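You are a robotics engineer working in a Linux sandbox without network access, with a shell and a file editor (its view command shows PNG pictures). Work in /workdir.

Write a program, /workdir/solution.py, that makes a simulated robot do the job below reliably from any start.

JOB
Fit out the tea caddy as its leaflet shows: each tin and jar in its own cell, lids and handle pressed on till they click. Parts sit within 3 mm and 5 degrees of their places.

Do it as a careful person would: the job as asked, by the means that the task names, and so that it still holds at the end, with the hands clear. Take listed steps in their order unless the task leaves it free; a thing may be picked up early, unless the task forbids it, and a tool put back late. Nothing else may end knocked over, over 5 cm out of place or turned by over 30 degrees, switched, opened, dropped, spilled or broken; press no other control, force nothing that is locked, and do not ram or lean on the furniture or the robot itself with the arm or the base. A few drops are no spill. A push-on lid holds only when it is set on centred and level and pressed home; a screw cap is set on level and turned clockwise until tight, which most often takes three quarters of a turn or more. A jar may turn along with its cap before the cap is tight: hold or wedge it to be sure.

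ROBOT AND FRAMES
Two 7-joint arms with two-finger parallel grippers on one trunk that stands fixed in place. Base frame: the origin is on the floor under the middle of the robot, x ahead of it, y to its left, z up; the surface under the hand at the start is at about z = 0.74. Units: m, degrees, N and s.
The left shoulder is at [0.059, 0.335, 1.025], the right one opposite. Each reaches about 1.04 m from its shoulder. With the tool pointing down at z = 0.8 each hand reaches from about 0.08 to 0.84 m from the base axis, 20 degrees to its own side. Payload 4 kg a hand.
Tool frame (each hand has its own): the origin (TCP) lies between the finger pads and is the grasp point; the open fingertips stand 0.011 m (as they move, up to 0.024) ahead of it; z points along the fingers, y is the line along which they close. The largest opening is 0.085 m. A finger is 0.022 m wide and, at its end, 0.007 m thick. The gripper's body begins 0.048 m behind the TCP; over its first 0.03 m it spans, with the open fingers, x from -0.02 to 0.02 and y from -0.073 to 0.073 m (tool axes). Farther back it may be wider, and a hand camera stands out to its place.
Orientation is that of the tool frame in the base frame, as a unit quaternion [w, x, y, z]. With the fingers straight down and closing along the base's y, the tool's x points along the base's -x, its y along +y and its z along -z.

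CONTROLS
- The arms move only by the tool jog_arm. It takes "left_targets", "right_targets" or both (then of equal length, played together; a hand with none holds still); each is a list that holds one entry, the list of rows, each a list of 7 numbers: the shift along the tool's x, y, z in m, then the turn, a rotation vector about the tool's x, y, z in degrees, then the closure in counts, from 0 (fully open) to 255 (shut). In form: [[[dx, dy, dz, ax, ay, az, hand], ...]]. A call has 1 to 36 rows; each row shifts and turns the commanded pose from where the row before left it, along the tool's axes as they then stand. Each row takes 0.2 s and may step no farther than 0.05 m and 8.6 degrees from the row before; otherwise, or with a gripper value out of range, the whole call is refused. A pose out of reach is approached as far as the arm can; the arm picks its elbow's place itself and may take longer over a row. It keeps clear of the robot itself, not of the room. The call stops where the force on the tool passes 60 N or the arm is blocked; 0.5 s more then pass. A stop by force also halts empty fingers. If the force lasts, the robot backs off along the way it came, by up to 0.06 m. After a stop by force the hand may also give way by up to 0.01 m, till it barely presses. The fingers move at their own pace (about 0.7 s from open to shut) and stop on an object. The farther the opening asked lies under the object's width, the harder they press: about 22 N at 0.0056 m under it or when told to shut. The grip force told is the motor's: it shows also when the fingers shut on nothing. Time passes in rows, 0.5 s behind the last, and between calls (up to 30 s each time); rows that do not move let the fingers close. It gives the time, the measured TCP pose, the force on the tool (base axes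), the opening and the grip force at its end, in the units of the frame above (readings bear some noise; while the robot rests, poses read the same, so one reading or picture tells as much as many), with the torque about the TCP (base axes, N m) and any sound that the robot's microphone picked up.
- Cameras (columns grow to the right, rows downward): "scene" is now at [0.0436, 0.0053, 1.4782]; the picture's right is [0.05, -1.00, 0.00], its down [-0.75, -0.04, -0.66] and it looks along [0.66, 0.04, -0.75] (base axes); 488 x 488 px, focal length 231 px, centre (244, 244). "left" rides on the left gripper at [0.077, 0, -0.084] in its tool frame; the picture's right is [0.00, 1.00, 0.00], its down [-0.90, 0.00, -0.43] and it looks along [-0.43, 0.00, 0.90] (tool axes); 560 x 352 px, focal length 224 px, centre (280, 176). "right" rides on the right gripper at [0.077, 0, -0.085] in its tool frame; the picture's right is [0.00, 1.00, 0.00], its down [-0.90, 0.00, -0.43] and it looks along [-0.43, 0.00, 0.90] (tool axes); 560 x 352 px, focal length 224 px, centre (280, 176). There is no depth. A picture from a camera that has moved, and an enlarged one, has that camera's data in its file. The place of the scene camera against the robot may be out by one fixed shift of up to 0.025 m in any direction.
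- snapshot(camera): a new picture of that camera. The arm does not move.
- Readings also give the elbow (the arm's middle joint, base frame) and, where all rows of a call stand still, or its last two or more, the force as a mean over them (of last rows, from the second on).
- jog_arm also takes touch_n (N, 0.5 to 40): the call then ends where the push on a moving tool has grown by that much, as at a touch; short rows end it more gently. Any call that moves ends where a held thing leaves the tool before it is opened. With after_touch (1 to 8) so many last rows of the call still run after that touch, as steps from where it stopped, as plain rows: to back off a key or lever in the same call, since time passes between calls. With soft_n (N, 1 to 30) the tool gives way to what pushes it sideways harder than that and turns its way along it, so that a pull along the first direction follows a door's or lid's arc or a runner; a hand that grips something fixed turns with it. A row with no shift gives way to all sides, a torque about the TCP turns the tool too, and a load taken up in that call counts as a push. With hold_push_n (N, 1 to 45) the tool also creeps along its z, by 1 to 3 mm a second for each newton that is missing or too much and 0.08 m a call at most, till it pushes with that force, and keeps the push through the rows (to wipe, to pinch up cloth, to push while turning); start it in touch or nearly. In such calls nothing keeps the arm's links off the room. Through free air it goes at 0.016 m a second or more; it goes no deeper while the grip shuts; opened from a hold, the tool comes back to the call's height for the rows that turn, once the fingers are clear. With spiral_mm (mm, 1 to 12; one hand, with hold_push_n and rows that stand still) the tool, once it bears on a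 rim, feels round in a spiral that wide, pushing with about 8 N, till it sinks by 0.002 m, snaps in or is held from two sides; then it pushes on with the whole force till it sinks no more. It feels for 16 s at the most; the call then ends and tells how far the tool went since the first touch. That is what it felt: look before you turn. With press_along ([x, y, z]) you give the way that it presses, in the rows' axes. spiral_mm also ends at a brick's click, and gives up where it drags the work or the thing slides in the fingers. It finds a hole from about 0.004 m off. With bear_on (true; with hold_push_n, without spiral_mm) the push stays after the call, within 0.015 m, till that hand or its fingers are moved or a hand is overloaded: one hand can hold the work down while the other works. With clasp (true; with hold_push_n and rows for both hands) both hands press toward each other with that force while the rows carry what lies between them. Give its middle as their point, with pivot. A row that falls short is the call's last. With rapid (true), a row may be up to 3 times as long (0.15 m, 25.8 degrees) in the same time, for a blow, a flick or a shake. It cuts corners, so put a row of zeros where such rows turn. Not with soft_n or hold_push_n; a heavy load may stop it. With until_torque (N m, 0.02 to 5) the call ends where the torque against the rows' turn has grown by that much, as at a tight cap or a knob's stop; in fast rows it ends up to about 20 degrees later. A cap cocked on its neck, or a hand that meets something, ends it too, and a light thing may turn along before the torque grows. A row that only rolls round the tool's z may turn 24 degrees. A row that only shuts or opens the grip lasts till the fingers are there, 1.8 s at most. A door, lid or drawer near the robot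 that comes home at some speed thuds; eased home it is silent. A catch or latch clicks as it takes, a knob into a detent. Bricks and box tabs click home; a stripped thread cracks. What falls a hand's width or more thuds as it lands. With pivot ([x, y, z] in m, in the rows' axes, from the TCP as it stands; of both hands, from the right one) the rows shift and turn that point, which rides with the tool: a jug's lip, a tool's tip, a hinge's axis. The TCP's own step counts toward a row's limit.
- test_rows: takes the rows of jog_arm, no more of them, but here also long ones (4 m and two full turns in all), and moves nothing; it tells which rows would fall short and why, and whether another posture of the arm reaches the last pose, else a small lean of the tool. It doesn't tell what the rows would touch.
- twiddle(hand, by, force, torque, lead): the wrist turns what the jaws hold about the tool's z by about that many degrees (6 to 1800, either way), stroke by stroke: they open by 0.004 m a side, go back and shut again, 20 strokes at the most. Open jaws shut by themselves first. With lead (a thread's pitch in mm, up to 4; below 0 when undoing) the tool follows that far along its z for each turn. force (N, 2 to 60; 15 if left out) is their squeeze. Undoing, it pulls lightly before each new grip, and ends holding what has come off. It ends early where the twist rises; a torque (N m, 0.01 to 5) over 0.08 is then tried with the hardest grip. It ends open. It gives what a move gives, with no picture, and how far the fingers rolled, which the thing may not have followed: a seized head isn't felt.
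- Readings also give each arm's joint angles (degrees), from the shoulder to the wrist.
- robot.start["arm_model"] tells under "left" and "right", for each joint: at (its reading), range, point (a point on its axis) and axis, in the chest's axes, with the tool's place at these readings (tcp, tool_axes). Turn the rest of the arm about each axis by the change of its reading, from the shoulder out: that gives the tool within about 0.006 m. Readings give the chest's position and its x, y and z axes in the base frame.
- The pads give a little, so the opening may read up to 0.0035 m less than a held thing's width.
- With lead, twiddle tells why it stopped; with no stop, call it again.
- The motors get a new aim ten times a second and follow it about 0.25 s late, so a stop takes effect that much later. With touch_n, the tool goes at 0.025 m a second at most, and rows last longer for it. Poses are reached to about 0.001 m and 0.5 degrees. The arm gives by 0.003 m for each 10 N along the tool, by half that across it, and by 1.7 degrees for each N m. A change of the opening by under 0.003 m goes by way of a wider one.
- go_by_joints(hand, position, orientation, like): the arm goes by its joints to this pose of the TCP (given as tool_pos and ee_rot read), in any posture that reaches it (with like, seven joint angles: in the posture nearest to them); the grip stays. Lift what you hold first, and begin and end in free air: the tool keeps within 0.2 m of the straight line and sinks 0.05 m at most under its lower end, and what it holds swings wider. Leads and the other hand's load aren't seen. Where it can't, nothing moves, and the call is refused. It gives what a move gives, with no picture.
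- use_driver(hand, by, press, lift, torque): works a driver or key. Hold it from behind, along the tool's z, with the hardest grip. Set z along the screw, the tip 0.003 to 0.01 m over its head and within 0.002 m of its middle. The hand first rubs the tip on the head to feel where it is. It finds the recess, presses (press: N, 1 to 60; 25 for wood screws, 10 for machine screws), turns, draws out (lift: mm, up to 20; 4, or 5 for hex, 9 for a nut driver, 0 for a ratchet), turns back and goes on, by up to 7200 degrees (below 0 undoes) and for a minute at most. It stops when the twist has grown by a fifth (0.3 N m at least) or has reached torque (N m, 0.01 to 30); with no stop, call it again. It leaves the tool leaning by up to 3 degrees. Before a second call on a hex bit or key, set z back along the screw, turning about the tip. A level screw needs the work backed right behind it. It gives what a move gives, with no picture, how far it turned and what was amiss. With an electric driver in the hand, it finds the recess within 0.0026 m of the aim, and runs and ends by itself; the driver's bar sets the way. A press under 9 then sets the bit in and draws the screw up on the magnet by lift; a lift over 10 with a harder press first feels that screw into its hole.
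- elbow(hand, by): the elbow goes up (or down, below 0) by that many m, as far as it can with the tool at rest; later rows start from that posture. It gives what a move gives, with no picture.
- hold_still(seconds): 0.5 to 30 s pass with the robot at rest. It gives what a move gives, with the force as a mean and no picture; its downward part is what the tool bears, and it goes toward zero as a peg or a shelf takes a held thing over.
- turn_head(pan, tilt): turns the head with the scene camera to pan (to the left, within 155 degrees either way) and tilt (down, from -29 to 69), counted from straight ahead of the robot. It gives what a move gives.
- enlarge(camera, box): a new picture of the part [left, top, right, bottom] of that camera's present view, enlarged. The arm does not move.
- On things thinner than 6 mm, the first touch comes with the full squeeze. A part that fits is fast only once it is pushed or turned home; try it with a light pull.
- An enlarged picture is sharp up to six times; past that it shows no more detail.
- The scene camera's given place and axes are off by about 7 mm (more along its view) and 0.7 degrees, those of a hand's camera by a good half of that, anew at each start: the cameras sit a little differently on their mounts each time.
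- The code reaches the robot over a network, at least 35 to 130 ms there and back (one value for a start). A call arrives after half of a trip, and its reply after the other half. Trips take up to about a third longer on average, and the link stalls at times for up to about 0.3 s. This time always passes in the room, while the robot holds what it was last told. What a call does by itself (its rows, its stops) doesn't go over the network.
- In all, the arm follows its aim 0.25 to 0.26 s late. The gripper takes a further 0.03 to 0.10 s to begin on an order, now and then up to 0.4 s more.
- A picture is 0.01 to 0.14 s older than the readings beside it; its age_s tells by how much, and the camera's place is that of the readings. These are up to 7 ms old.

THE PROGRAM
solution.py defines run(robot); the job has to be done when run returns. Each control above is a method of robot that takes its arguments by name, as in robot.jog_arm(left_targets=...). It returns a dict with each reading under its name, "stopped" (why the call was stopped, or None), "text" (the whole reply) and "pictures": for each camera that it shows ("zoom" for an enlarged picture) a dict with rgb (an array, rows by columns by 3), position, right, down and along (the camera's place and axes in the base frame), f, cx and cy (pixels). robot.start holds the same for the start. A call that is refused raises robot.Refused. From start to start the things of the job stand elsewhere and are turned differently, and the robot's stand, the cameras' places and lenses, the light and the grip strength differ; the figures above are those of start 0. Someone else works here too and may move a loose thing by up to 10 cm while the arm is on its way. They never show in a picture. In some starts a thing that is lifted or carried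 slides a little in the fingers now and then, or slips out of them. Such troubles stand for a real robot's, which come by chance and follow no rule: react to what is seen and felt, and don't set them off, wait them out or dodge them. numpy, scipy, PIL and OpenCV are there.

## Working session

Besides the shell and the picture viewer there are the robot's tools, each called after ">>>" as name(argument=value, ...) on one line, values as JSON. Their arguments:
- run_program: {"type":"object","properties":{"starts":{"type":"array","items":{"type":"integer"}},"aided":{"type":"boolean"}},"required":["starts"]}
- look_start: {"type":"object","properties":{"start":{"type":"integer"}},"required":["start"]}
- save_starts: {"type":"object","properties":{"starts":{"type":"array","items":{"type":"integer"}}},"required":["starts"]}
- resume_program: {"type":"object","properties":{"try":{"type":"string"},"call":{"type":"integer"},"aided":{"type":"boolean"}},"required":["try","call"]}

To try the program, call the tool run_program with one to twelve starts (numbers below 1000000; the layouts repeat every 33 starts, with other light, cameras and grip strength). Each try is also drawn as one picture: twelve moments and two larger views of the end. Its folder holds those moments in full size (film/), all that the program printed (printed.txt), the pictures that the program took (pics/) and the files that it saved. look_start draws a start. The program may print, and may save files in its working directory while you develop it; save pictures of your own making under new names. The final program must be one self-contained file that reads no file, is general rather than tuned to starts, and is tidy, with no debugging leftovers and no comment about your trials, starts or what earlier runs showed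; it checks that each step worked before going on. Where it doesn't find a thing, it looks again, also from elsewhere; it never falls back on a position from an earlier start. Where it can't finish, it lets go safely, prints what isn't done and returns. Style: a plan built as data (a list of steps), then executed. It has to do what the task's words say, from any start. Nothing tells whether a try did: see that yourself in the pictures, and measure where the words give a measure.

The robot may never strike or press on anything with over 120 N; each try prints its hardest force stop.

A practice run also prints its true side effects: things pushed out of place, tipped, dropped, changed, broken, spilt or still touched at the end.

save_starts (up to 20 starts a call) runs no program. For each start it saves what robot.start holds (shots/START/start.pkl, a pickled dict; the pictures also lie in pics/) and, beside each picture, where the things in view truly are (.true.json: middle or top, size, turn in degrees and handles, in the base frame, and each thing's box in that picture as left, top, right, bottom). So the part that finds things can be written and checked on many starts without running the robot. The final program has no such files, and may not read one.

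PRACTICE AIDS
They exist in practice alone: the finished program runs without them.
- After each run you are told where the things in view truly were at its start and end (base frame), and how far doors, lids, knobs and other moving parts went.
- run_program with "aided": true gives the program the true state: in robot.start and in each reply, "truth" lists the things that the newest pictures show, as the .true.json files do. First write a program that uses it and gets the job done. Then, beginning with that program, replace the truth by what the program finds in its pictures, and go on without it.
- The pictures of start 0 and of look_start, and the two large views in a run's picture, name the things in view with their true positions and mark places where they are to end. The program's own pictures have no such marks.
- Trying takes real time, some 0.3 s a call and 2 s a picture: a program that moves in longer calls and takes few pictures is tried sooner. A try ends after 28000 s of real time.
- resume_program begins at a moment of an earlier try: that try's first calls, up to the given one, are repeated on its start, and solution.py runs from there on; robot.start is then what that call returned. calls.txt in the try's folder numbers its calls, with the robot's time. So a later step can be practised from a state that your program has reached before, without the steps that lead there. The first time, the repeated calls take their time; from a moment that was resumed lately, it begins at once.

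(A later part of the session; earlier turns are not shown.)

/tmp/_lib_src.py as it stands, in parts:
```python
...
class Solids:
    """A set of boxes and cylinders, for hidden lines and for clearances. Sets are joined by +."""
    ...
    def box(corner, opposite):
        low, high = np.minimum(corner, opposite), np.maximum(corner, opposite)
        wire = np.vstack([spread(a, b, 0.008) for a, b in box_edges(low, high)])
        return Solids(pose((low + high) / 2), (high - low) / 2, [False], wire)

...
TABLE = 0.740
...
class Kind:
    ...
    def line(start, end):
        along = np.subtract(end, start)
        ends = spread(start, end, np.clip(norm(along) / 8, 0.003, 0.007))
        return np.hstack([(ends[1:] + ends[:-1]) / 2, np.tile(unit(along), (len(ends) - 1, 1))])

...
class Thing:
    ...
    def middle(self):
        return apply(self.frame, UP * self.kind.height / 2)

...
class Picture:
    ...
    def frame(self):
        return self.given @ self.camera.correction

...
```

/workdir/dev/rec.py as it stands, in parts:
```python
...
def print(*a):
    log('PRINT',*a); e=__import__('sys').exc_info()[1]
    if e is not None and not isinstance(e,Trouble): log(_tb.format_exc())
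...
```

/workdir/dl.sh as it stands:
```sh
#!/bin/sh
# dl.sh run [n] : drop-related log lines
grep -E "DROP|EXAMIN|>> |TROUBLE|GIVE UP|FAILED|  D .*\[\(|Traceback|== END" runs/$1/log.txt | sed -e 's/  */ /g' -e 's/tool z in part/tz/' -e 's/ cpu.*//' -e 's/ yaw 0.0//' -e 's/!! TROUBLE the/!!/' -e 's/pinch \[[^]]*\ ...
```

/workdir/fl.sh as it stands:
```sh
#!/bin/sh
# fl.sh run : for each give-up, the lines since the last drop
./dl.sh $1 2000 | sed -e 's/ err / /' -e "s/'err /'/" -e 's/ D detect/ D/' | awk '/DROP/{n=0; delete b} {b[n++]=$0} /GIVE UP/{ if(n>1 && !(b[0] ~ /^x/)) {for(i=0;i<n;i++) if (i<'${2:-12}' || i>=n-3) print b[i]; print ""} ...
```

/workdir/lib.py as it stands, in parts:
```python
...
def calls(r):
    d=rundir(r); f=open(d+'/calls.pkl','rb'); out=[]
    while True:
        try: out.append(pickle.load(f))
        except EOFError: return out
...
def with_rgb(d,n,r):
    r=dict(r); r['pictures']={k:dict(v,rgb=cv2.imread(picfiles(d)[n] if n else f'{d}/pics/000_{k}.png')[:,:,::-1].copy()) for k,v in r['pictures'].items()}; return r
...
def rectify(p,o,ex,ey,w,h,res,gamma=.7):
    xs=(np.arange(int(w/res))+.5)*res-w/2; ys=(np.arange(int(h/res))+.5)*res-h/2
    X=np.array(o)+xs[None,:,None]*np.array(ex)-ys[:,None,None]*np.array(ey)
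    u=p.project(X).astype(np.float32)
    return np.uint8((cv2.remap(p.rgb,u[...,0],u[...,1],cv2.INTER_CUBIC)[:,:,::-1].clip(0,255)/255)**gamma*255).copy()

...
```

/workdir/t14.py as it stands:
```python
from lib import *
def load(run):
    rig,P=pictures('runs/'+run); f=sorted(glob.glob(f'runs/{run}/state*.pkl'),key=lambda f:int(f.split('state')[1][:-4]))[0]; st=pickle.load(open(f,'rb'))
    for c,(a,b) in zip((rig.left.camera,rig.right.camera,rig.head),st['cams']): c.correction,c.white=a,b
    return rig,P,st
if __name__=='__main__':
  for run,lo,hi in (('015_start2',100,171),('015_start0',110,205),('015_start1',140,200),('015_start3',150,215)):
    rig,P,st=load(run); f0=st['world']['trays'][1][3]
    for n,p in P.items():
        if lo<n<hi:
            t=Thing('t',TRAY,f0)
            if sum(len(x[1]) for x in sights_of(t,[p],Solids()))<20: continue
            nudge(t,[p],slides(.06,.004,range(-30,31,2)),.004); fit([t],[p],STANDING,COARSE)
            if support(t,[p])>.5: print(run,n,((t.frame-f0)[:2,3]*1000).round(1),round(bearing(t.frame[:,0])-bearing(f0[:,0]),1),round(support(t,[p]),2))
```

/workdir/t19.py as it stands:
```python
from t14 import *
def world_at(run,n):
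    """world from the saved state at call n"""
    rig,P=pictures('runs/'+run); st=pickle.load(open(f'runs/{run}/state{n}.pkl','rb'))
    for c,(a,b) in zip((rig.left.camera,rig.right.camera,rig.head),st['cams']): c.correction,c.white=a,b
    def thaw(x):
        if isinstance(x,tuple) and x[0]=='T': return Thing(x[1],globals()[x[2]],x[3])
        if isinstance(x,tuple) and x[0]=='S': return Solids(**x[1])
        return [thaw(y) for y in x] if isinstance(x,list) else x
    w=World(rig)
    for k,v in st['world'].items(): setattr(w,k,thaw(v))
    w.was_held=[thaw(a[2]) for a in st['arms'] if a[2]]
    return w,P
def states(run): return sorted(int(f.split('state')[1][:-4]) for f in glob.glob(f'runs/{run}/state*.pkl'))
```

>>> run_program(starts=[88,89,90,91,92,93,94,95,96,97], aided=true)

```text
start 88: the program ran to its end; ended at 1247 s after 953 calls; force stops 0; side effects: none; picture: runs/025_start88/film.png
truly, at the start (base frame, m): tea caddy middle [0.659, 0.051, 0.761], turned -85.0 degrees; short divider middle [0.605, 0.42, 0.766], turned 0.0 degrees; short divider middle [0.605, 0.36, 0.766], turned 0.0 degrees; short divider middle [0.605, 0.3, 0.766], turned 0.0 degrees; long divider middle [0.699, 0.36, 0.766], turned -90.0 degrees; black tea tin middle [0.839, -0.304, 0.782], turned 107.0 degrees; green tea tin middle [0.683, -0.277, 0.787], turned -56.0 degrees; mint tea tin middle [0.599, -0.307, 0.787], turned 25.0 degrees; lemon tea tin middle [0.838, -0.386, 0.782], turned -21.0 degrees; coffee jar middle [0.622, -0.48, 0.776], turned 22.0 degrees; cocoa jar middle [0.343, -0.283, 0.776], turned -136.0 degrees; sugar jar middle [0.702, -0.19, 0.781], turned -163.0 degrees; honey jar middle [0.776, -0.475, 0.776], turned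 -55.0 degrees; tin lid middle [0.56, -0.162, 0.753], turned 90.0 degrees; tin lid middle [0.495, -0.024, 0.748], turned -87.0 degrees; tin lid middle [0.445, -0.31, 0.748], turned 105.0 degrees
truly, at the end (base frame, m): tea caddy middle [0.659, 0.052, 0.761], turned -85.0 degrees; short divider middle [0.659, 0.052, 0.77], turned 5.0 degrees; short divider middle [0.663, -0.007, 0.77], turned 5.0 degrees; short divider middle [0.654, 0.11, 0.77], turned 5.0 degrees; long divider middle [0.683, 0.362, 0.765], turned -93.0 degrees; black tea tin middle [0.681, 0.143, 0.792], turned 172.0 degrees; green tea tin middle [0.686, 0.085, 0.792], turned 23.0 degrees; mint tea tin middle [0.69, 0.025, 0.792], turned 44.0 degrees; lemon tea tin middle [0.694, -0.033, 0.792], turned 29.0 degrees; coffee jar middle [0.622, 0.138, 0.786], turned 42.0 degrees; cocoa jar middle [0.628, 0.078, 0.786], turned -27.0 degrees; sugar jar middle [0.63, 0.019, 0.786], turned -128.0 degrees; honey jar middle [0.636, -0.04, 0.786], turned -137.0 degrees; tin lid middle [0.681, 0.143, 0.83], turned 170.0 degrees; tin lid middle [0.694, -0.033, 0.83], turned 126.0 degrees; tin lid middle [0.69, 0.025, 0.83], turned 125.0 degrees

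start 89: the program ran to its end; ended at 1811 s after 1287 calls; force stops 0; side effects: none; picture: runs/025_start89/film.png
truly, at the start (base frame, m): tea caddy middle [0.609, 0.095, 0.761], turned -100.0 degrees; short divider middle [0.605, 0.47, 0.766], turned 0.0 degrees; short divider middle [0.605, 0.41, 0.766], turned 0.0 degrees; short divider middle [0.605, 0.35, 0.766], turned 0.0 degrees; long divider middle [0.699, 0.41, 0.766], turned -90.0 degrees; black tea tin middle [0.602, -0.427, 0.782], turned -73.0 degrees; green tea tin middle [0.452, 0.005, 0.782], turned 80.0 degrees; mint tea tin middle [0.716, -0.286, 0.787], turned 66.0 degrees; lemon tea tin middle [0.836, -0.33, 0.782], turned 27.0 degrees; coffee jar middle [0.704, -0.191, 0.781], turned 60.0 degrees; cocoa jar middle [0.5, -0.388, 0.776], turned 67.0 degrees; sugar jar middle [0.415, -0.109, 0.776], turned -18.0 degrees; honey jar middle [0.38, -0.228, 0.776], turned 71.0 degrees; tin lid middle [0.59, -0.102, 0.753], turned -100.0 degrees; tin lid middle [0.62, -0.191, 0.753], turned 178.0 degrees; tin lid middle [0.56, -0.256, 0.753], turned 90.0 degrees
truly, at the end (base frame, m): tea caddy middle [0.609, 0.095, 0.761], turned -100.0 degrees; short divider middle [0.604, 0.503, 0.747], turned -1.0 degrees; short divider middle [0.609, 0.094, 0.77], turned -10.0 degrees; short divider middle [0.618, 0.153, 0.77], turned -10.0 degrees; long divider middle [0.608, 0.095, 0.77], turned 80.0 degrees; black tea tin middle [0.654, 0.176, 0.792], turned -71.0 degrees; green tea tin middle [0.642, 0.119, 0.792], turned 36.0 degrees; mint tea tin middle [0.633, 0.059, 0.792], turned 132.0 degrees; lemon tea tin middle [0.622, 0.001, 0.792], turned 103.0 degrees;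 coffee jar middle [0.595, 0.187, 0.786], turned 66.0 degrees; cocoa jar middle [0.584, 0.128, 0.786], turned 43.0 degrees; sugar jar middle [0.575, 0.07, 0.786], turned -28.0 degrees; honey jar middle [0.564, 0.012, 0.786], turned 77.0 degrees; tin lid middle [0.654, 0.176, 0.83], turned -140.0 degrees; tin lid middle [0.642, 0.119, 0.83], turned -117.0 degrees; tin lid middle [0.633, 0.059, 0.83], turned 156.0 degrees

start 90: the program ran to its end; ended at 1488 s after 1122 calls; force stops 0; side effects: none; picture: runs/025_start90/film.png
truly, at the start (base frame, m): tea caddy middle [0.58, 0.095, 0.761], turned -90.0 degrees; short divider middle [0.605, 0.47, 0.766], turned 0.0 degrees; short divider middle [0.605, 0.41, 0.766], turned 0.0 degrees; short divider middle [0.605, 0.35, 0.766], turned 0.0 degrees; long divider middle [0.699, 0.41, 0.766], turned -90.0 degrees; black tea tin middle [0.828, -0.328, 0.782], turned -49.0 degrees; green tea tin middle [0.806, -0.172, 0.782], turned 42.0 degrees; mint tea tin middle [0.458, -0.23, 0.782], turned -45.0 degrees; lemon tea tin middle [0.406, -0.066, 0.782], turned 166.0 degrees; coffee jar middle [0.699, -0.405, 0.776], turned 30.0 degrees; cocoa jar middle [0.706, -0.146, 0.781], turned 150.0 degrees; sugar jar middle [0.715, -0.014, 0.776], turned 79.0 degrees; honey jar middle [0.711, -0.315, 0.781], turned -163.0 degrees; tin lid middle [0.45, 0.093, 0.748], turned -14.0 degrees; tin lid middle [0.709, 0.089, 0.748], turned -159.0 degrees; tin lid middle [0.606, -0.253, 0.753], turned -177.0 degrees
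truly, at the end (base frame, m): tea caddy middle [0.58, 0.095, 0.761], turned -90.0 degrees; short divider middle [0.58, 0.037, 0.77], turned 0.0 degrees; short divider middle [0.58, 0.095, 0.77], turned 0.0 degrees; short divider middle [0.58, 0.155, 0.77], turned 0.0 degrees; long divider middle [0.579, 0.096, 0.77], turned -90.0 degrees; black tea tin middle [0.609, 0.184, 0.792], turned -8.0 degrees; green tea tin middle [0.609, 0.124, 0.792], turned 92.0 degrees; mint tea tin middle [0.61, 0.065, 0.792], turned 167.0 degrees; lemon tea tin middle [0.609, 0.006, 0.792], turned 88.0 degrees; coffee jar middle [0.55, 0.183, 0.786], turned 96.0 degrees; cocoa jar middle [0.551, 0.125, 0.786], turned -91.0 degrees; sugar jar middle [0.55, 0.066, 0.786], turned 64.0 degrees; honey jar middle [0.551, 0.008, 0.786], turned 152.0 degrees; tin lid middle [0.609, 0.006, 0.83], turned -151.0 degrees; tin lid middle [0.609, 0.184, 0.83], turned -174.0 degrees; tin lid middle [0.609, 0.124, 0.83], turned -162.0 degrees

start 91: the program ran to its end; ended at 1125 s after 901 calls; force stops 0; side effects: none; picture: runs/025_start91/film.png
truly, at the start (base frame, m): tea caddy middle [0.467, 0.163, 0.761], turned -7.0 degrees; short divider middle [0.605, 0.47, 0.766], turned 0.0 degrees; short divider middle [0.605, 0.41, 0.766], turned 0.0 degrees; short divider middle [0.605, 0.35, 0.766], turned 0.0 degrees; long divider middle [0.699, 0.41, 0.766], turned -90.0 degrees; black tea tin middle [0.373, -0.24, 0.782], turned -97.0 degrees; green tea tin middle [0.652, -0.101, 0.787], turned 125.0 degrees; mint tea tin middle [0.549, -0.133, 0.787], turned 157.0 degrees; lemon tea tin middle [0.453, -0.114, 0.782], turned -113.0 degrees; coffee jar middle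 [0.864, -0.189, 0.776], turned -127.0 degrees; cocoa jar middle [0.589, -0.281, 0.781], turned -160.0 degrees; sugar jar middle [0.671, 0.068, 0.776], turned -30.0 degrees; honey jar middle [0.65, -0.446, 0.776], turned 55.0 degrees; tin lid middle [0.63, -0.187, 0.753], turned 66.0 degrees; tin lid middle [0.554, 0.023, 0.748], turned -99.0 degrees; tin lid middle [0.524, -0.433, 0.748], turned 26.0 degrees
truly, at the end (base frame, m): tea caddy middle [0.466, 0.163, 0.761], turned -7.0 degrees; short divider middle [0.525, 0.156, 0.77], turned -97.0 degrees; short divider middle [0.466, 0.163, 0.77], turned -97.0 degrees; short divider middle [0.407, 0.17, 0.77], turned -97.0 degrees; long divider middle [0.466, 0.163, 0.77], turned -7.0 degrees; black tea tin middle [0.381, 0.203, 0.792], turned -59.0 degrees; green tea tin middle [0.438, 0.194, 0.792], turned 130.0 degrees; mint tea tin middle [0.499, 0.188, 0.792], turned -179.0 degrees; lemon tea tin middle [0.555, 0.182, 0.792], turned -89.0 degrees; coffee jar middle [0.373, 0.144, 0.786], turned -29.0 degrees; cocoa jar middle [0.433, 0.137, 0.786], turned 153.0 degrees; sugar jar middle [0.491, 0.131, 0.786], turned -51.0 degrees; honey jar middle [0.551, 0.123, 0.786], turned 17.0 degrees; tin lid middle [0.438, 0.194, 0.83], turned 43.0 degrees; tin lid middle [0.381, 0.203, 0.83], turned -173.0 degrees; tin lid middle [0.499, 0.188, 0.83], turned 67.0 degrees

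start 92: the program ran to its end; ended at 2384 s after 1622 calls; force stops 0; side effects: caddy jar1 broken; picture: runs/025_start92/film.png
truly, at the start (base frame, m): tea caddy middle [0.522, 0.222, 0.761], turned -3.0 degrees; short divider middle [0.605, 0.57, 0.766], turned 0.0 degrees; short divider middle [0.605, 0.51, 0.766], turned 0.0 degrees; short divider middle [0.605, 0.45, 0.766], turned 0.0 degrees; long divider middle [0.699, 0.51, 0.766], turned -90.0 degrees; black tea tin middle [0.73, -0.229, 0.787], turned -167.0 degrees; green tea tin middle [0.706, 0.078, 0.782], turned 123.0 degrees; mint tea tin middle [0.52, -0.338, 0.782], turned -55.0 degrees; lemon tea tin middle [0.452, -0.07, 0.782], turned -96.0 degrees; coffee jar middle [0.871, -0.09, 0.776], turned -67.0 degrees; cocoa jar middle [0.839, -0.202, 0.776], turned -153.0 degrees; sugar jar middle [0.45, 0.07, 0.776], turned -76.0 degrees; honey jar middle [0.566, -0.078, 0.781], turned 101.0 degrees; tin lid middle [0.434, -0.196, 0.748], turned -20.0 degrees; tin lid middle [0.718, -0.069, 0.753], turned -4.0 degrees; tin lid middle [0.681, -0.331, 0.748], turned 163.0 degrees
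truly, at the end (base frame, m): tea caddy middle [0.522, 0.222, 0.761], turned -3.0 degrees; short divider middle [0.581, 0.22, 0.77], turned -93.0 degrees; short divider middle [0.523, 0.222, 0.77], turned -93.0 degrees; short divider middle [0.463, 0.225, 0.77], turned -93.0 degrees; long divider middle [0.522, 0.222, 0.77], turned 177.0 degrees; black tea tin middle [0.434, 0.256, 0.792], turned -126.0 degrees; green tea tin middle [0.494, 0.254, 0.792], turned 127.0 degrees; mint tea tin middle [0.41, 0.429, 0.782], turned 151.0 degrees; lemon tea tin middle [0.61, 0.247, 0.792], turned -55.0 degrees; coffee jar middle [0.905, -0.125, 0.765], turned -137.0 degrees; cocoa jar middle [-11.45, -0.514, -60.001], turned 175.0 degrees; sugar jar middle [0.551, 0.191, 0.786], turned -49.0 degrees; honey jar middle [0.61, 0.188, 0.786], turned 99.0 degrees; tin lid middle [0.61, 0.247, 0.83], turned 14.0 degrees; tin lid middle [0.494, 0.254, 0.83], turned 101.0 degrees; tin lid middle [0.681, -0.331, 0.748], turned 163.0 degrees

start 93: the program ran to its end; ended at 1020 s after 797 calls; force stops 0; side effects: none; picture: runs/025_start93/film.png
truly, at the start (base frame, m): tea caddy middle [0.507, 0.211, 0.761], turned 176.0 degrees; short divider middle [0.605, 0.52, 0.766], turned 0.0 degrees; short divider middle [0.605, 0.46, 0.766], turned 0.0 degrees; short divider middle [0.605, 0.4, 0.766], turned 0.0 degrees; long divider middle [0.699, 0.46, 0.766], turned -90.0 degrees; black tea tin middle [0.822, -0.157, 0.782], turned -127.0 degrees; green tea tin middle [0.72, -0.062, 0.787], turned -90.0 degrees; mint tea tin middle [0.654, -0.377, 0.782], turned -150.0 degrees; lemon tea tin middle [0.655, -0.128, 0.787], turned 169.0 degrees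; coffee jar middle [0.671, 0.044, 0.776], turned 134.0 degrees; cocoa jar middle [0.825, -0.317, 0.776], turned -140.0 degrees; sugar jar middle [0.632, -0.257, 0.781], turned 145.0 degrees; honey jar middle [0.461, 0.083, 0.776], turned -21.0 degrees; tin lid middle [0.734, -0.146, 0.753], turned -121.0 degrees; tin lid middle [0.463, -0.036, 0.748], turned -164.0 degrees; tin lid middle [0.456, -0.353, 0.748], turned -127.0 degrees
truly, at the end (base frame, m): tea caddy middle [0.507, 0.211, 0.761], turned 176.0 degrees; short divider middle [0.449, 0.215, 0.77], turned -94.0 degrees; short divider middle [0.508, 0.211, 0.77], turned -94.0 degrees; short divider middle [0.566, 0.207, 0.77], turned -95.0 degrees; long divider middle [0.508, 0.211, 0.77], turned 176.0 degrees; black tea tin middle [0.593, 0.175, 0.792], turned -90.0 degrees; green tea tin middle [0.534, 0.18, 0.792], turned -95.0 degrees; mint tea tin middle [0.474, 0.184, 0.792], turned -133.0 degrees; lemon tea tin middle [0.418, 0.188, 0.792], turned 162.0 degrees; coffee jar middle [0.598, 0.235, 0.786], turned 85.0 degrees; cocoa jar middle [0.539, 0.238, 0.786], turned -84.0 degrees; sugar jar middle [0.48, 0.243, 0.786], turned -145.0 degrees; honey jar middle [0.421, 0.247, 0.786], turned -106.0 degrees; tin lid middle [0.534, 0.18, 0.83], turned -170.0 degrees; tin lid middle [0.593, 0.175, 0.83], turned -138.0 degrees; tin lid middle [0.474, 0.184, 0.83], turned -138.0 degrees

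start 94: the program ran to its end; ended at 1643 s after 1252 calls; force stops 0; side effects: none; picture: runs/025_start94/film.png
truly, at the start (base frame, m): tea caddy middle [0.57, 0.054, 0.761], turned -19.0 degrees; short divider middle [0.605, 0.47, 0.766], turned 0.0 degrees; short divider middle [0.605, 0.41, 0.766], turned 0.0 degrees; short divider middle [0.605, 0.35, 0.766], turned 0.0 degrees; long divider middle [0.699, 0.41, 0.766], turned -90.0 degrees; black tea tin middle [0.932, -0.198, 0.782], turned -150.0 degrees; green tea tin middle [0.848, -0.231, 0.782], turned 65.0 degrees; mint tea tin middle [0.654, -0.448, 0.782], turned 97.0 degrees; lemon tea tin middle [0.72, -0.184, 0.787], turned -90.0 degrees; coffee jar middle [0.813, -0.402, 0.776], turned -68.0 degrees; cocoa jar middle [0.648, -0.257, 0.781], turned -123.0 degrees; sugar jar middle [0.397, -0.228, 0.776], turned 37.0 degrees; honey jar middle [0.721, -0.119, 0.781], turned -4.0 degrees; tin lid middle [0.636, -0.11, 0.753], turned -50.0 degrees; tin lid middle [0.397, -0.137, 0.748], turned 158.0 degrees; tin lid middle [0.56, -0.256, 0.753], turned 90.0 degrees
truly, at the end (base frame, m): tea caddy middle [0.571, 0.054, 0.761], turned -19.0 degrees; short divider middle [0.571, 0.054, 0.77], turned -109.0 degrees; short divider middle [0.627, 0.035, 0.77], turned 72.0 degrees; short divider middle [0.515, 0.073, 0.77], turned -109.0 degrees; long divider middle [0.571, 0.054, 0.77], turned -19.0 degrees; black tea tin middle [0.496, 0.109, 0.792], turned -103.0 degrees; green tea tin middle [0.552, 0.091, 0.792], turned 60.0 degrees; mint tea tin middle [0.607, 0.073, 0.792], turned 30.0 degrees; lemon tea tin middle [0.663, 0.054, 0.792], turned -134.0 degrees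; coffee jar middle [0.477, 0.055, 0.786], turned 10.0 degrees; cocoa jar middle [0.534, 0.036, 0.786], turned -97.0 degrees; sugar jar middle [0.589, 0.016, 0.786], turned 124.0 degrees; honey jar middle [0.646, -0.001, 0.786], turned -84.0 degrees; tin lid middle [0.496, 0.109, 0.83], turned 171.0 degrees; tin lid middle [0.552, 0.091, 0.83], turned -160.0 degrees; tin lid middle [0.607, 0.073, 0.83], turned 57.0 degrees

start 95: the program ran to its end; ended at 3918 s after 2057 calls; force stops 0; side effects: none; picture: runs/025_start95/film.png
truly, at the start (base frame, m): tea caddy middle [0.58, 0.095, 0.761], turned -90.0 degrees; short divider middle [0.605, 0.47, 0.766], turned 0.0 degrees; short divider middle [0.605, 0.41, 0.766], turned 0.0 degrees; short divider middle [0.605, 0.35, 0.766], turned 0.0 degrees; long divider middle [0.699, 0.41, 0.766], turned -90.0 degrees; black tea tin middle [0.825, -0.296, 0.782], turned 141.0 degrees; green tea tin middle [0.633, -0.172, 0.787], turned 98.0 degrees; mint tea tin middle [0.713, -0.111, 0.787], turned -111.0 degrees; lemon tea tin middle [0.711, -0.204, 0.787], turned 1.0 degrees; coffee jar middle [0.6, -0.446, 0.776], turned 133.0 degrees; cocoa jar middle [0.448, 0.126, 0.776], turned -155.0 degrees; sugar jar middle [0.858, -0.201, 0.776], turned -5.0 degrees; honey jar middle [0.602, -0.322, 0.781], turned -174.0 degrees; tin lid middle [0.706, 0.073, 0.748], turned -113.0 degrees; tin lid middle [0.716, -0.01, 0.748], turned 156.0 degrees; tin lid middle [0.555, -0.106, 0.753], turned -17.0 degrees
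truly, at the end (base frame, m): tea caddy middle [0.58, 0.095, 0.761], turned -90.0 degrees; short divider middle [0.608, 0.496, 0.757], turned -1.0 degrees; short divider middle [0.581, 0.154, 0.77], turned 0.0 degrees; short divider middle [0.6, 0.318, 0.747], turned -1.0 degrees; long divider middle [0.682, 0.411, 0.768], turned -93.0 degrees; black tea tin middle [0.611, 0.184, 0.792], turned -174.0 degrees; green tea tin middle [0.609, 0.124, 0.792], turned 115.0 degrees; mint tea tin middle [0.694, 0.065, 0.764], turned 91.0 degrees; lemon tea tin middle [0.61, 0.007, 0.792], turned 18.0 degrees; coffee jar middle [0.55, 0.184, 0.786], turned -153.0 degrees; cocoa jar middle [0.551, 0.125, 0.786], turned 45.0 degrees; sugar jar middle [0.551, 0.065, 0.786], turned 65.0 degrees; honey jar middle [0.551, 0.006, 0.786], turned -125.0 degrees; tin lid middle [0.609, 0.124, 0.83], turned 98.0 degrees; tin lid middle [0.611, 0.184, 0.83], turned 170.0 degrees; tin lid middle [0.554, -0.105, 0.753], turned -17.0 degrees

start 96: the program ran to its end; ended at 1574 s after 1170 calls; force stops 0; side effects: none; picture: runs/025_start96/film.png
truly, at the start (base frame, m): tea caddy middle [0.591, 0.203, 0.761], turned 171.0 degrees; short divider middle [0.605, 0.52, 0.766], turned 0.0 degrees; short divider middle [0.605, 0.46, 0.766], turned 0.0 degrees; short divider middle [0.605, 0.4, 0.766], turned 0.0 degrees; long divider middle [0.699, 0.46, 0.766], turned -90.0 degrees; black tea tin middle [0.605, -0.203, 0.787], turned 62.0 degrees; green tea tin middle [0.406, -0.147, 0.782], turned -94.0 degrees; mint tea tin middle [0.465, -0.349, 0.782], turned 82.0 degrees; lemon tea tin middle [0.79, -0.271, 0.782], turned -94.0 degrees; coffee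 jar middle [0.68, -0.288, 0.781], turned 73.0 degrees; cocoa jar middle [0.789, -0.171, 0.776], turned 142.0 degrees; sugar jar middle [0.673, -0.095, 0.781], turned 131.0 degrees; honey jar middle [0.634, -0.394, 0.776], turned 161.0 degrees; tin lid middle [0.612, 0.037, 0.748], turned -35.0 degrees; tin lid middle [0.727, -0.371, 0.748], turned 164.0 degrees; tin lid middle [0.426, -0.004, 0.748], turned -134.0 degrees
truly, at the end (base frame, m): tea caddy middle [0.591, 0.203, 0.761], turned 171.0 degrees; short divider middle [0.591, 0.203, 0.77], turned -100.0 degrees; short divider middle [0.649, 0.194, 0.77], turned -99.0 degrees; black tea tin middle [0.672, 0.16, 0.792], turned 79.0 degrees; green tea tin middle [0.614, 0.169, 0.792], turned -44.0 degrees; mint tea tin middle [0.556, 0.18, 0.792], turned 80.0 degrees; lemon tea tin middle [0.499, 0.189, 0.792], turned -34.0 degrees; coffee jar middle [0.683, 0.218, 0.786], turned 48.0 degrees; cocoa jar middle [0.624, 0.228, 0.786], turned 166.0 degrees; sugar jar middle [0.566, 0.237, 0.786], turned 103.0 degrees; honey jar middle [0.508, 0.248, 0.786], turned 65.0 degrees; tin lid middle [0.672, 0.16, 0.83], turned -16.0 degrees; tin lid middle [0.499, 0.189, 0.83], turned 90.0 degrees; tin lid middle [0.614, 0.169, 0.83], turned -97.0 degrees; tin lid middle [0.556, 0.18, 0.83], turned -112.0 degrees; caddy handle middle [0.774, 0.494, 0.757], turned -120.0 degrees

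start 97: the program ran to its end; ended at 1261 s after 963 calls; force stops 0; side effects: none; picture: runs/025_start97/film.png
truly, at the start (base frame, m): tea caddy middle [0.525, 0.135, 0.761], turned 175.0 degrees; short divider middle [0.605, 0.47, 0.766], turned 0.0 degrees; short divider middle [0.605, 0.41, 0.766], turned 0.0 degrees; short divider middle [0.605, 0.35, 0.766], turned 0.0 degrees; long divider middle [0.699, 0.41, 0.766], turned -90.0 degrees; black tea tin middle [0.455, -0.278, 0.782], turned 111.0 degrees; green tea tin middle [0.64, -0.112, 0.787], turned -51.0 degrees; mint tea tin middle [0.72, -0.328, 0.787], turned -90.0 degrees; lemon tea tin middle [0.716, -0.211, 0.787], turned -178.0 degrees; coffee jar middle [0.621, -0.004, 0.776], turned 160.0 degrees; cocoa jar middle [0.828, -0.16, 0.776], turned 2.0 degrees; sugar jar middle [0.923, -0.265, 0.776], turned -112.0 degrees; honey jar middle [0.702, -0.008, 0.776], turned 57.0 degrees; tin lid middle [0.643, -0.243, 0.753], turned 160.0 degrees; tin lid middle [0.842, -0.248, 0.748], turned 165.0 degrees; tin lid middle [0.497, 0.001, 0.748], turned 129.0 degrees
truly, at the end (base frame, m): tea caddy middle [0.526, 0.135, 0.761], turned 175.0 degrees; short divider middle [0.467, 0.141, 0.77], turned -96.0 degrees; short divider middle [0.526, 0.135, 0.77], turned -95.0 degrees; short divider middle [0.584, 0.129, 0.77], turned -95.0 degrees; long divider middle [0.525, 0.135, 0.77], turned -6.0 degrees; black tea tin middle [0.609, 0.097, 0.792], turned 151.0 degrees; green tea tin middle [0.552, 0.102, 0.792], turned 79.0 degrees; mint tea tin middle [0.492, 0.108, 0.792], turned -87.0 degrees; lemon tea tin middle [0.434, 0.114, 0.792], turned 43.0 degrees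; coffee jar middle [0.617, 0.156, 0.786], turned 109.0 degrees; cocoa jar middle [0.558, 0.162, 0.786], turned 64.0 degrees; sugar jar middle [0.499, 0.167, 0.786], turned -133.0 degrees; honey jar middle [0.44, 0.173, 0.786], turned -54.0 degrees; tin lid middle [0.552, 0.102, 0.83], turned 170.0 degrees; tin lid middle [0.492, 0.108, 0.83], turned 145.0 degrees; tin lid middle [0.609, 0.097, 0.83], turned -171.0 degrees
```

```bash
cd /workdir; for s in 88 89 90 91 92 93 94 95 96 97; do echo "# $s drops $(grep -c '   DROP' runs/025_start$s/log.txt) $(grep FAILED runs/025_start$s/log.txt) $(grep -c Traceback runs/025_start$s/log.txt)"; ./fl.sh 025_start$s 8; done | cut -c1-112 | sed -e 's/ lean [0-9.]*\/\([0-9]*\)/ \/\1/' | head -150
```

```text
# 88 drops 6 PRINT FAILED [3] 0
 DROP LD foot [700. 360.7 769.7]
!! LD slipped out of the hand
 EXAMINE LD [687.5 364. 762.4] 90 [ 4.5 2. -2.6] yaw 0.2 /94
 EXAMINED [682.6 362.1 764. ] 93 [-0.4 0.1 -1. ] yaw 0.2 /94
 D_fallen [('LD', [683.0, 362.0, 764.0], 93, '[-0.4 0.1 -1. ] yaw 0.2 /94')] lost []
      4 !! TROUBLE no grip on the LD is free
!! GIVE UP 3 LD

# 89 drops 8 PRINT FAILED [2, 16] 0
 DROP SD foot [605.2 471.1 776.2]
!! SD slipped out of the hand
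 EXAMINE SD [596.2 475.3 780.2] 0 [ -7.8 -19.7 23.2] yaw -0.8 /121
 EXAMINED [603.5 496.2 755.5] 120 [-0.5 1.2 -1.5] yaw -0.1 /121
 D_fallen [('SD', [604.0, 496.0, 755.0], 120, '[-0.5 1.2 -1.5] yaw -0.1 /121')] lost []
      4 !! TROUBLE no grip on the SD is free
!! GIVE UP 2 SD

 DROP handle foot [735.9 402.8 865.3]
!! handle slipped out of the hand
 EXAMINE handle [716.9 373.2 829.8] 5 
 EXAMINED [740.5 390.1 764.9] 101
 D_fallen [('handle', [740.0, 390.0, 765.0], 101, '')] lost []
      4 !! TROUBLE no grip on the handle is free
!! GIVE UP 16 handle

# 90 drops 10 PRINT FAILED [] 0
# 91 drops 7 PRINT FAILED [] 0
# 92 drops 5 PRINT FAILED [6, 10, 12, 13] 0
 DROP mint tea foot [ 529.2 -272.6 845. ]
!! mint tea slipped out of the hand
 EXAMINE mint tea [ 572.9 -222.6 771.8] 90 [-5.1 -0.6 1.8] /90
 EXAMINED None
 EXAMINE mint tea [ 526.7 -205.6 796.6] 16 [-51.3 16.4 26.6] /90
 EXAMINED None
 EXAMINE mint tea [ 573.3 -222.5 771.8] 90 [-4.7 -0.5 1.8] /90
 EXAMINED None
 D_fallen [('mint tea', [411.0, 429.0, 782.0], 179, '[1.1 0.3 0.1] /180')] lost []
      2 !! TROUBLE no grip on the mint tea is free
!! GIVE UP 6 mint tea

 DROP lid foot [643.7 38. 863. ]
!! lid slipped out of the hand
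 D [('lid', [636.0, 56.0, 748.0], 0, '[-0.1 0.3 -0.4] /0')] lost []
 >> pick left cost 2.4  tz [0.0, -0.0, -1.0] at [635.9 56.3 764.1]
 >> pick left cost 1.0  tz [0.0, -0.0, -1.0] at [492.1 254.2 846.1]
!! GIVE UP 10 lid on the mint tea

 DROP coffee foot [869.7 -91.4 775.6]
!! coffee slipped out of the hand
 EXAMINE coffee [ 901.7 -122.1 764.3] 90 [-3.3 2.9 -0.7] /90
 EXAMINED [ 904.9 -124.6 762.4] 92 [-0.1 0.4 -2.6] /90
 D_fallen [('coffee', [905.0, -125.0, 762.0], 92, '[-0.1 0.4 -2.6] /90')] lost []
 >> pick right cost 1.9  tz [0.41, -0.0, -0.91] at [ 831.5 -201.2 822.4]
 >> put_down right cost 0.4  tz [0.41, -0.0, -0.91] at [ 565.3 -424.7 824. ]
!! TROUBLE no grip on the coffee is free
 D [('cocoa', [811.0, 271.0, 776.0], 0, '[12260.8 784.9 60776.7] /92')] lost []
!! TROUBLE no grip on the coffee is free
!! GIVE UP 12 coffee

      5 !! TROUBLE no grip on the cocoa is free
!! GIVE UP 13 cocoa

# 93 drops 4 PRINT FAILED [] 0
# 94 drops 8 PRINT FAILED [] 0
# 95 drops 11 PRINT FAILED [1, 2, 3, 6, 10, 16] 0
 DROP SD foot [605. 470.6 790.8]
!! SD slipped out of the hand
 EXAMINE SD [598.6 326.2 765.6] 45 [-6.4 -3.8 7.6] yaw 0.2 /53
 EXAMINED None
 EXAMINE SD [595.1 456.4 779.2] 0 [-12.9 -36.6 22.2] yaw 5.2 /122
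 EXAMINED [607.8 492.3 755.1] 115 [-0.2 -0.7 -1.9] yaw -0.1 /122
 D_fallen [('SD', [608.0, 492.0, 755.0], 115, '[-0.2 -0.7 -1.9] yaw -0.1 /122')] lost []
      4 !! TROUBLE no grip on the SD is free
!! GIVE UP 1 SD

      5 !! TROUBLE no grip on the SD is free
!! GIVE UP 2 SD

 DROP LD foot [700.2 408.6 770. ]
!! LD slipped out of the hand
 EXAMINE LD [688. 412.6 762.4] 90 [ 6. 1.6 -5.6] yaw -1.3 /82
 EXAMINED [682.4 410. 767.7] 82 [ 0.4 -1. -0.3] /82
 D_fallen [('LD', [682.0, 410.0, 768.0], 82, '[ 0.4 -1. -0.3] /82')] lost []
      4 !! TROUBLE no grip on the LD is free
!! GIVE UP 3 LD

 DROP mint tea foot [662. -23.8 851.6]
!! mint tea slipped out of the hand
 EXAMINE mint tea [622.6 60. 790. ] 0 [-72.4 -7. 26. ] /90
 EXAMINED None
 EXAMINE mint tea [717. 74.2 779.3] 90 [22. 7.2 15.3] /90
 EXAMINED None
 EXAMINE mint tea [622.6 60. 790. ] 0 [-72.4 -7. 26. ] /90
 EXAMINED None
 D [('mint tea', [827.0, 35.0, 782.0], 0, '[132.2 -31.8 17.5] /90')] lost []
      4 !! TROUBLE no grip on the mint tea is free
!! GIVE UP 6 mint tea

 DROP lid foot [ 556.1 -105.8 775.5]
!! lid slipped out of the hand
 D [('lid', [698.0, 116.0, 748.0], 0, '[ 0.2 -0.2 -0.4] /0')] lost []
 >> pick left cost 6.2  tz [-0.21, -0.0, -0.98] at [699.8 118.5 765.9]
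!! GIVE UP 10 lid on the mint tea

 DROP handle foot [725.4 390.6 864.2]
!! handle slipped out of the hand
 EXAMINE handle [720.8 342.9 818.4] 6 
 EXAMINED None
 EXAMINE handle [794.9 359.2 750.2] 88 
 EXAMINED None
 EXAMINE handle [566.4 422.4 757.7] 88 
 EXAMINED None
 EXAMINED None
!! TROUBLE no handle is in sight
!! GIVE UP 16 handle

# 96 drops 10 PRINT FAILED [16] 0
 DROP honey foot [ 633. -394.9 843.3]
!! honey slipped out of the hand
 EXAMINE honey [ 611.2 -270.1 779.3] 0 [-17.8 169.9 15.3] /91
 EXAMINED None
 EXAMINE honey [ 614.6 -417.4 764.3] 90 [-14.4 22.6 0.3] /91
 EXAMINED [ 630.1 -441.6 764.1] 91 [ 1.1 -1.6 0.1] /91
 D_fallen [('honey', [630.0, -442.0, 764.0], 91, '[ 1.1 -1.6 0.1] /91')] lost []
 >> pick right cost 6.6  tz [0.59, -0.0, -0.81] at [ 628.9 -488. 773.3]
 D_fallen [('handle', [772.0, 495.0, 757.0], 94, '')] lost []
      4 !! TROUBLE no grip on the handle is free
!! GIVE UP 16 handle

# 97 drops 6 PRINT FAILED [] 0
```

```bash
cd /workdir && n=$(grep -n "put_down right cost 0.4" runs/025_start92/log.txt | cut -d: -f1); sed -n "$((n-22)),$((n+22))p" runs/025_start92/log.txt | grep -v "M  [^c]" | sed -e 's/  */ /g' | cut -c1-150; n=$(grep -n "DROP mint" runs/025_start92/log.txt | cut -d: -f1); sed -n "$n,$((n+110))p" runs/025_start92/log.txt | grep -E "EXAM|enlarge .*(right|left)|heard|thud|stopped| D " | cut -c1-110 | head -30
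```

```text
835 1099.2 jog r 1 [0.7267, -0.2172, 0.914] F [0.8, -0.3, 0.8] w 0.0849 
836 enlarge {'camera': 'right'} 
838 1102.4 jog r 12 [0.81, -0.1453, 0.9307] F [-0.4, -0.6, -2.5] w 0.0849 
839 enlarge {'camera': 'right'} 
841 1106.0 jog r 12 [0.6941, -0.1255, 0.9169] F [0.0, -0.1, -0.2] w 0.0849 
842 enlarge {'camera': 'right'} 
 EXAMINED [ 904.9 -124.6 762.4] 92 err [-0.1 0.4 -2.6] yaw 0.0 lean 91.6/90 cpu 203
 D detect_fallen [('coffee', [905.0, -125.0, 762.0], 92, 'err [-0.1 0.4 -2.6] yaw 0.0 lean 91.6/90')] lost [] cpu 12
== STEP 12 coffee call 842 t 1106.0 cpu 203
 >> pick right cost 1.9 pinch [ 0. 0. 67.5] tool z in part [0.41, -0.0, -0.91] at [ 831.5 -201.2 822.4] cpu 203
843 1115.8 jog r 1 [0.6943, -0.1257, 0.9172] F [0.2, 0.5, 1.0] w 0.0568 
845 1119.5 jog r 15 [0.7882, -0.2013, 0.9226] F [0.2, 0.2, 0.3] w 0.0568 
846 snapshot {'camera': 'right'} 
 M cocoa True [0.98, 0.94] d [-0.9 -1.7 0. ] [ 0. -0. 0.] err [-1.7 -0.9 -0.3] yaw 0.0 lean 0.0/0
 M coffee True [0.62, 0.61] d [-0.9 -1.4 -0. ] [ 0. 0. -0.1] err [-1. -0.9 -2.6] yaw 0.0 lean 91.6/90
847 1120.8 jog r 2 [0.8152, -0.2013, 0.8589] F [0.6, -0.4, 0.1] w 0.0568 
848 enlarge {'camera': 'right'} 
 M cocoa True [0.98, 0.98] d [-0.1 -0.5 0. ] [0. 0. 0.] err [-1.8 -1.3 -0.3] yaw 0.0 lean 0.0/0
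849 1121.9 jog r 1 [0.8188, -0.2027, 0.8489] F [0.7, -0.5, 0.2] w 0.0568 
850 1124.1 jog r 8 {'touch_n': 4} [0.8306, -0.2039, 0.8233] F [-0.1, 0.7, 0.1] w 0.0568 
851 1124.9 jog r 1 [0.8306, -0.204, 0.8235] F [-0.2, -0.4, -0.2] w 0.0568 
852 1126.6 jog r 1 [0.8306, -0.2038, 0.824] F [-0.2, -0.7, 0.5] w 0.0411 
 >> put_down right cost 0.4 pinch [ 0. 0. 67.5] tool z in part [0.41, -0.0, -0.91] at [ 565.3 -424.7 824. ] cpu 204
853 1128.1 jog r 4 [0.8303, -0.2036, 0.8528] F [-0.3, -0.2, -1.1] w 0.0411 
854 1129.7 jog r 4 [0.8315, -0.2041, 0.8836] F [0.1, -0.6, 0.0] w 0.0411 
855 1130.5 jog r 1 [0.8298, -0.2029, 0.9235] F [-0.1, 0.4, -3.7] w 0.0411 
857 1133.6 jog r 8 [0.5672, -0.4255, 0.9279] F [0.2, 0.3, -2.0] w 0.0411 
858 1134.6 jog r 2 [0.5653, -0.4257, 0.8491] F [-0.8, -0.6, -0.1] w 0.0411 
859 enlarge {'camera': 'right'} 
 M held cocoa True [0.97, 0.94] d [0.3 0.2 0.2] [-0. 0. 0.] err [-0.7 -0.7 0.1] yaw 0.0 lean 0.2/0
860 1135.7 jog r 1 [0.5636, -0.4243, 0.8326] F [0.6, 0.8, -0.2] w 0.0411 
861 1137.6 jog r 11 {'touch_n': 2} [0.5644, -0.4239, 0.8239] F [0.1, 0.0, -0.9] w 0.0411 ): the force on the tool changed by as muc 
862 1139.4 jog r 1 [0.5645, -0.4242, 0.8241] F [0.2, -0.4, 0.5] w 0.0498 
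863 1141.2 jog r 6 [0.5645, -0.4237, 0.8627] F [1.0, 0.0, -0.7] w 0.0498 {'heard': 'crash'}
!! TROUBLE no grip on the coffee is free
PRINT coffee: no grip on the coffee is free
== RECOVER call 863
864 1142.6 jog r 2 [0.5634, -0.424, 0.92] F [-0.2, 0.1, -0.7] w 0.0498 
866 1146.7 jog r 17 [0.451, -0.4795, 1.0706] F [0.8, -1.0, -0.5] w 0.0498 
867 enlarge {'camera': 'scene'} 
868 enlarge {'camera': 'scene'} 
869 enlarge {'camera': 'scene'} 
870 enlarge {'camera': 'scene'} 
871 enlarge {'camera': 'scene'} 
872 enlarge {'camera': 'scene'} 
   D detect [] lost ['mint tea'] cpu 3
   D detect [] lost ['mint tea'] cpu 3
   EXAMINE mint tea [ 572.9 -222.6  771.8] 90 err [-5.1 -0.6  1.8] yaw 0.0 lean 90.0/90
337 enlarge {'camera': 'right'} 
340 enlarge {'camera': 'right'} 
343 enlarge {'camera': 'right'} 
   EXAMINED None cpu 73
   EXAMINE mint tea [ 526.7 -205.6  796.6] 16 err [-51.3  16.4  26.6] yaw 0.0 lean 16.1/90
347 enlarge {'camera': 'right'} 
350 enlarge {'camera': 'right'} 
354 enlarge {'camera': 'right'} 
   EXAMINED None cpu 81
   D detect_fallen [] lost ['mint tea'] cpu 22
   EXAMINE mint tea [ 573.3 -222.5  771.8] 90 err [-4.7 -0.5  1.8] yaw 0.0 lean 90.0/90
357 enlarge {'camera': 'right'} 
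360 enlarge {'camera': 'right'} 
363 enlarge {'camera': 'right'} 
   EXAMINED None cpu 104
   EXAMINE mint tea [ 526.7 -205.6  796.6] 16 err [-51.3  16.4  26.6] yaw 0.0 lean 16.1/90
366 enlarge {'camera': 'right'} 
369 enlarge {'camera': 'right'} 
372 enlarge {'camera': 'right'} 
   EXAMINED [ 571.7 -231.6  770.5] 87 err [-6.3 -9.6  0.5] yaw 0.0 lean 87.2/90 cpu 112
   D detect_fallen [('mint tea', [572.0, -232.0, 771.0], 87, 'err [-6.3 -9.6  0.5] yaw 0.0 lean 87.2/90')] los
379 enlarge {'camera': 'right'} 
390 enlarge {'camera': 'right'} 
391 enlarge {'camera': 'right'} 
394 enlarge {'camera': 'right'} 
395 enlarge {'camera': 'right'} 
402 enlarge {'camera': 'right'} 
```

```bash
cd /workdir && cat > t43.py <<'EOF'
# rectified table from the head's overview
from t19 import *
from bench import scene_calls
ims=[]
for run in sys.argv[1:]:
    n=states(run)[0]; w,P=world_at(run,n); C=calls('runs/'+run); p=Picture(with_rgb('runs/'+run,0,C[0][3])['pictures']['scene'],w.rig.head,Solids.box((5,5,5),(6,6,6)))
    lx,ly=w.leaflet.frame[:2,3]; im=rectify(p,(.6,ly,TABLE),(0,-1,0),(1,0,0),1.8,1.1,.003)
    for y in np.arange(-.8,.81,.1): u=int((.9-y)/.003); cv2.line(im,(u,0),(u,8),(0,255,255)); cv2.putText(im,f'{y:.1f}',(u-10,20),0,.3,(0,255,255))
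    for x in np.arange(.1,1.11,.1): v=int((1.15-x)/.003); cv2.line(im,(0,v),(8,v),(0,255,255)); cv2.putText(im,f'{x:.1f}',(10,v+3),0,.3,(0,255,255))
    print(run,round(lx,3),round(ly,3),[t.middle[:2].round(2) for t in w.trays],'min y',round(min(t.middle[1] for t in w.loose)-ly,3)); ims.append(im)
cv2.imwrite('v/a.png',np.vstack([np.hstack(ims[:2]),np.hstack(ims[2:4])]))
EOF
python t43.py 025_start92 025_start88 025_start94 025_start93
```

```text
025_start92 0.914 0.195 [array([ 0.64, -0.11]), array([0.64, 0.51])] min y -0.531
025_start88 0.914 0.045 [array([ 0.64, -0.27]), array([0.63, 0.36])] min y -0.525
025_start94 0.914 0.094 [array([ 0.64, -0.22]), array([0.63, 0.4 ])] min y -0.542
025_start93 0.914 0.145 [array([ 0.63, -0.16]), array([0.64, 0.46])] min y -0.522
```

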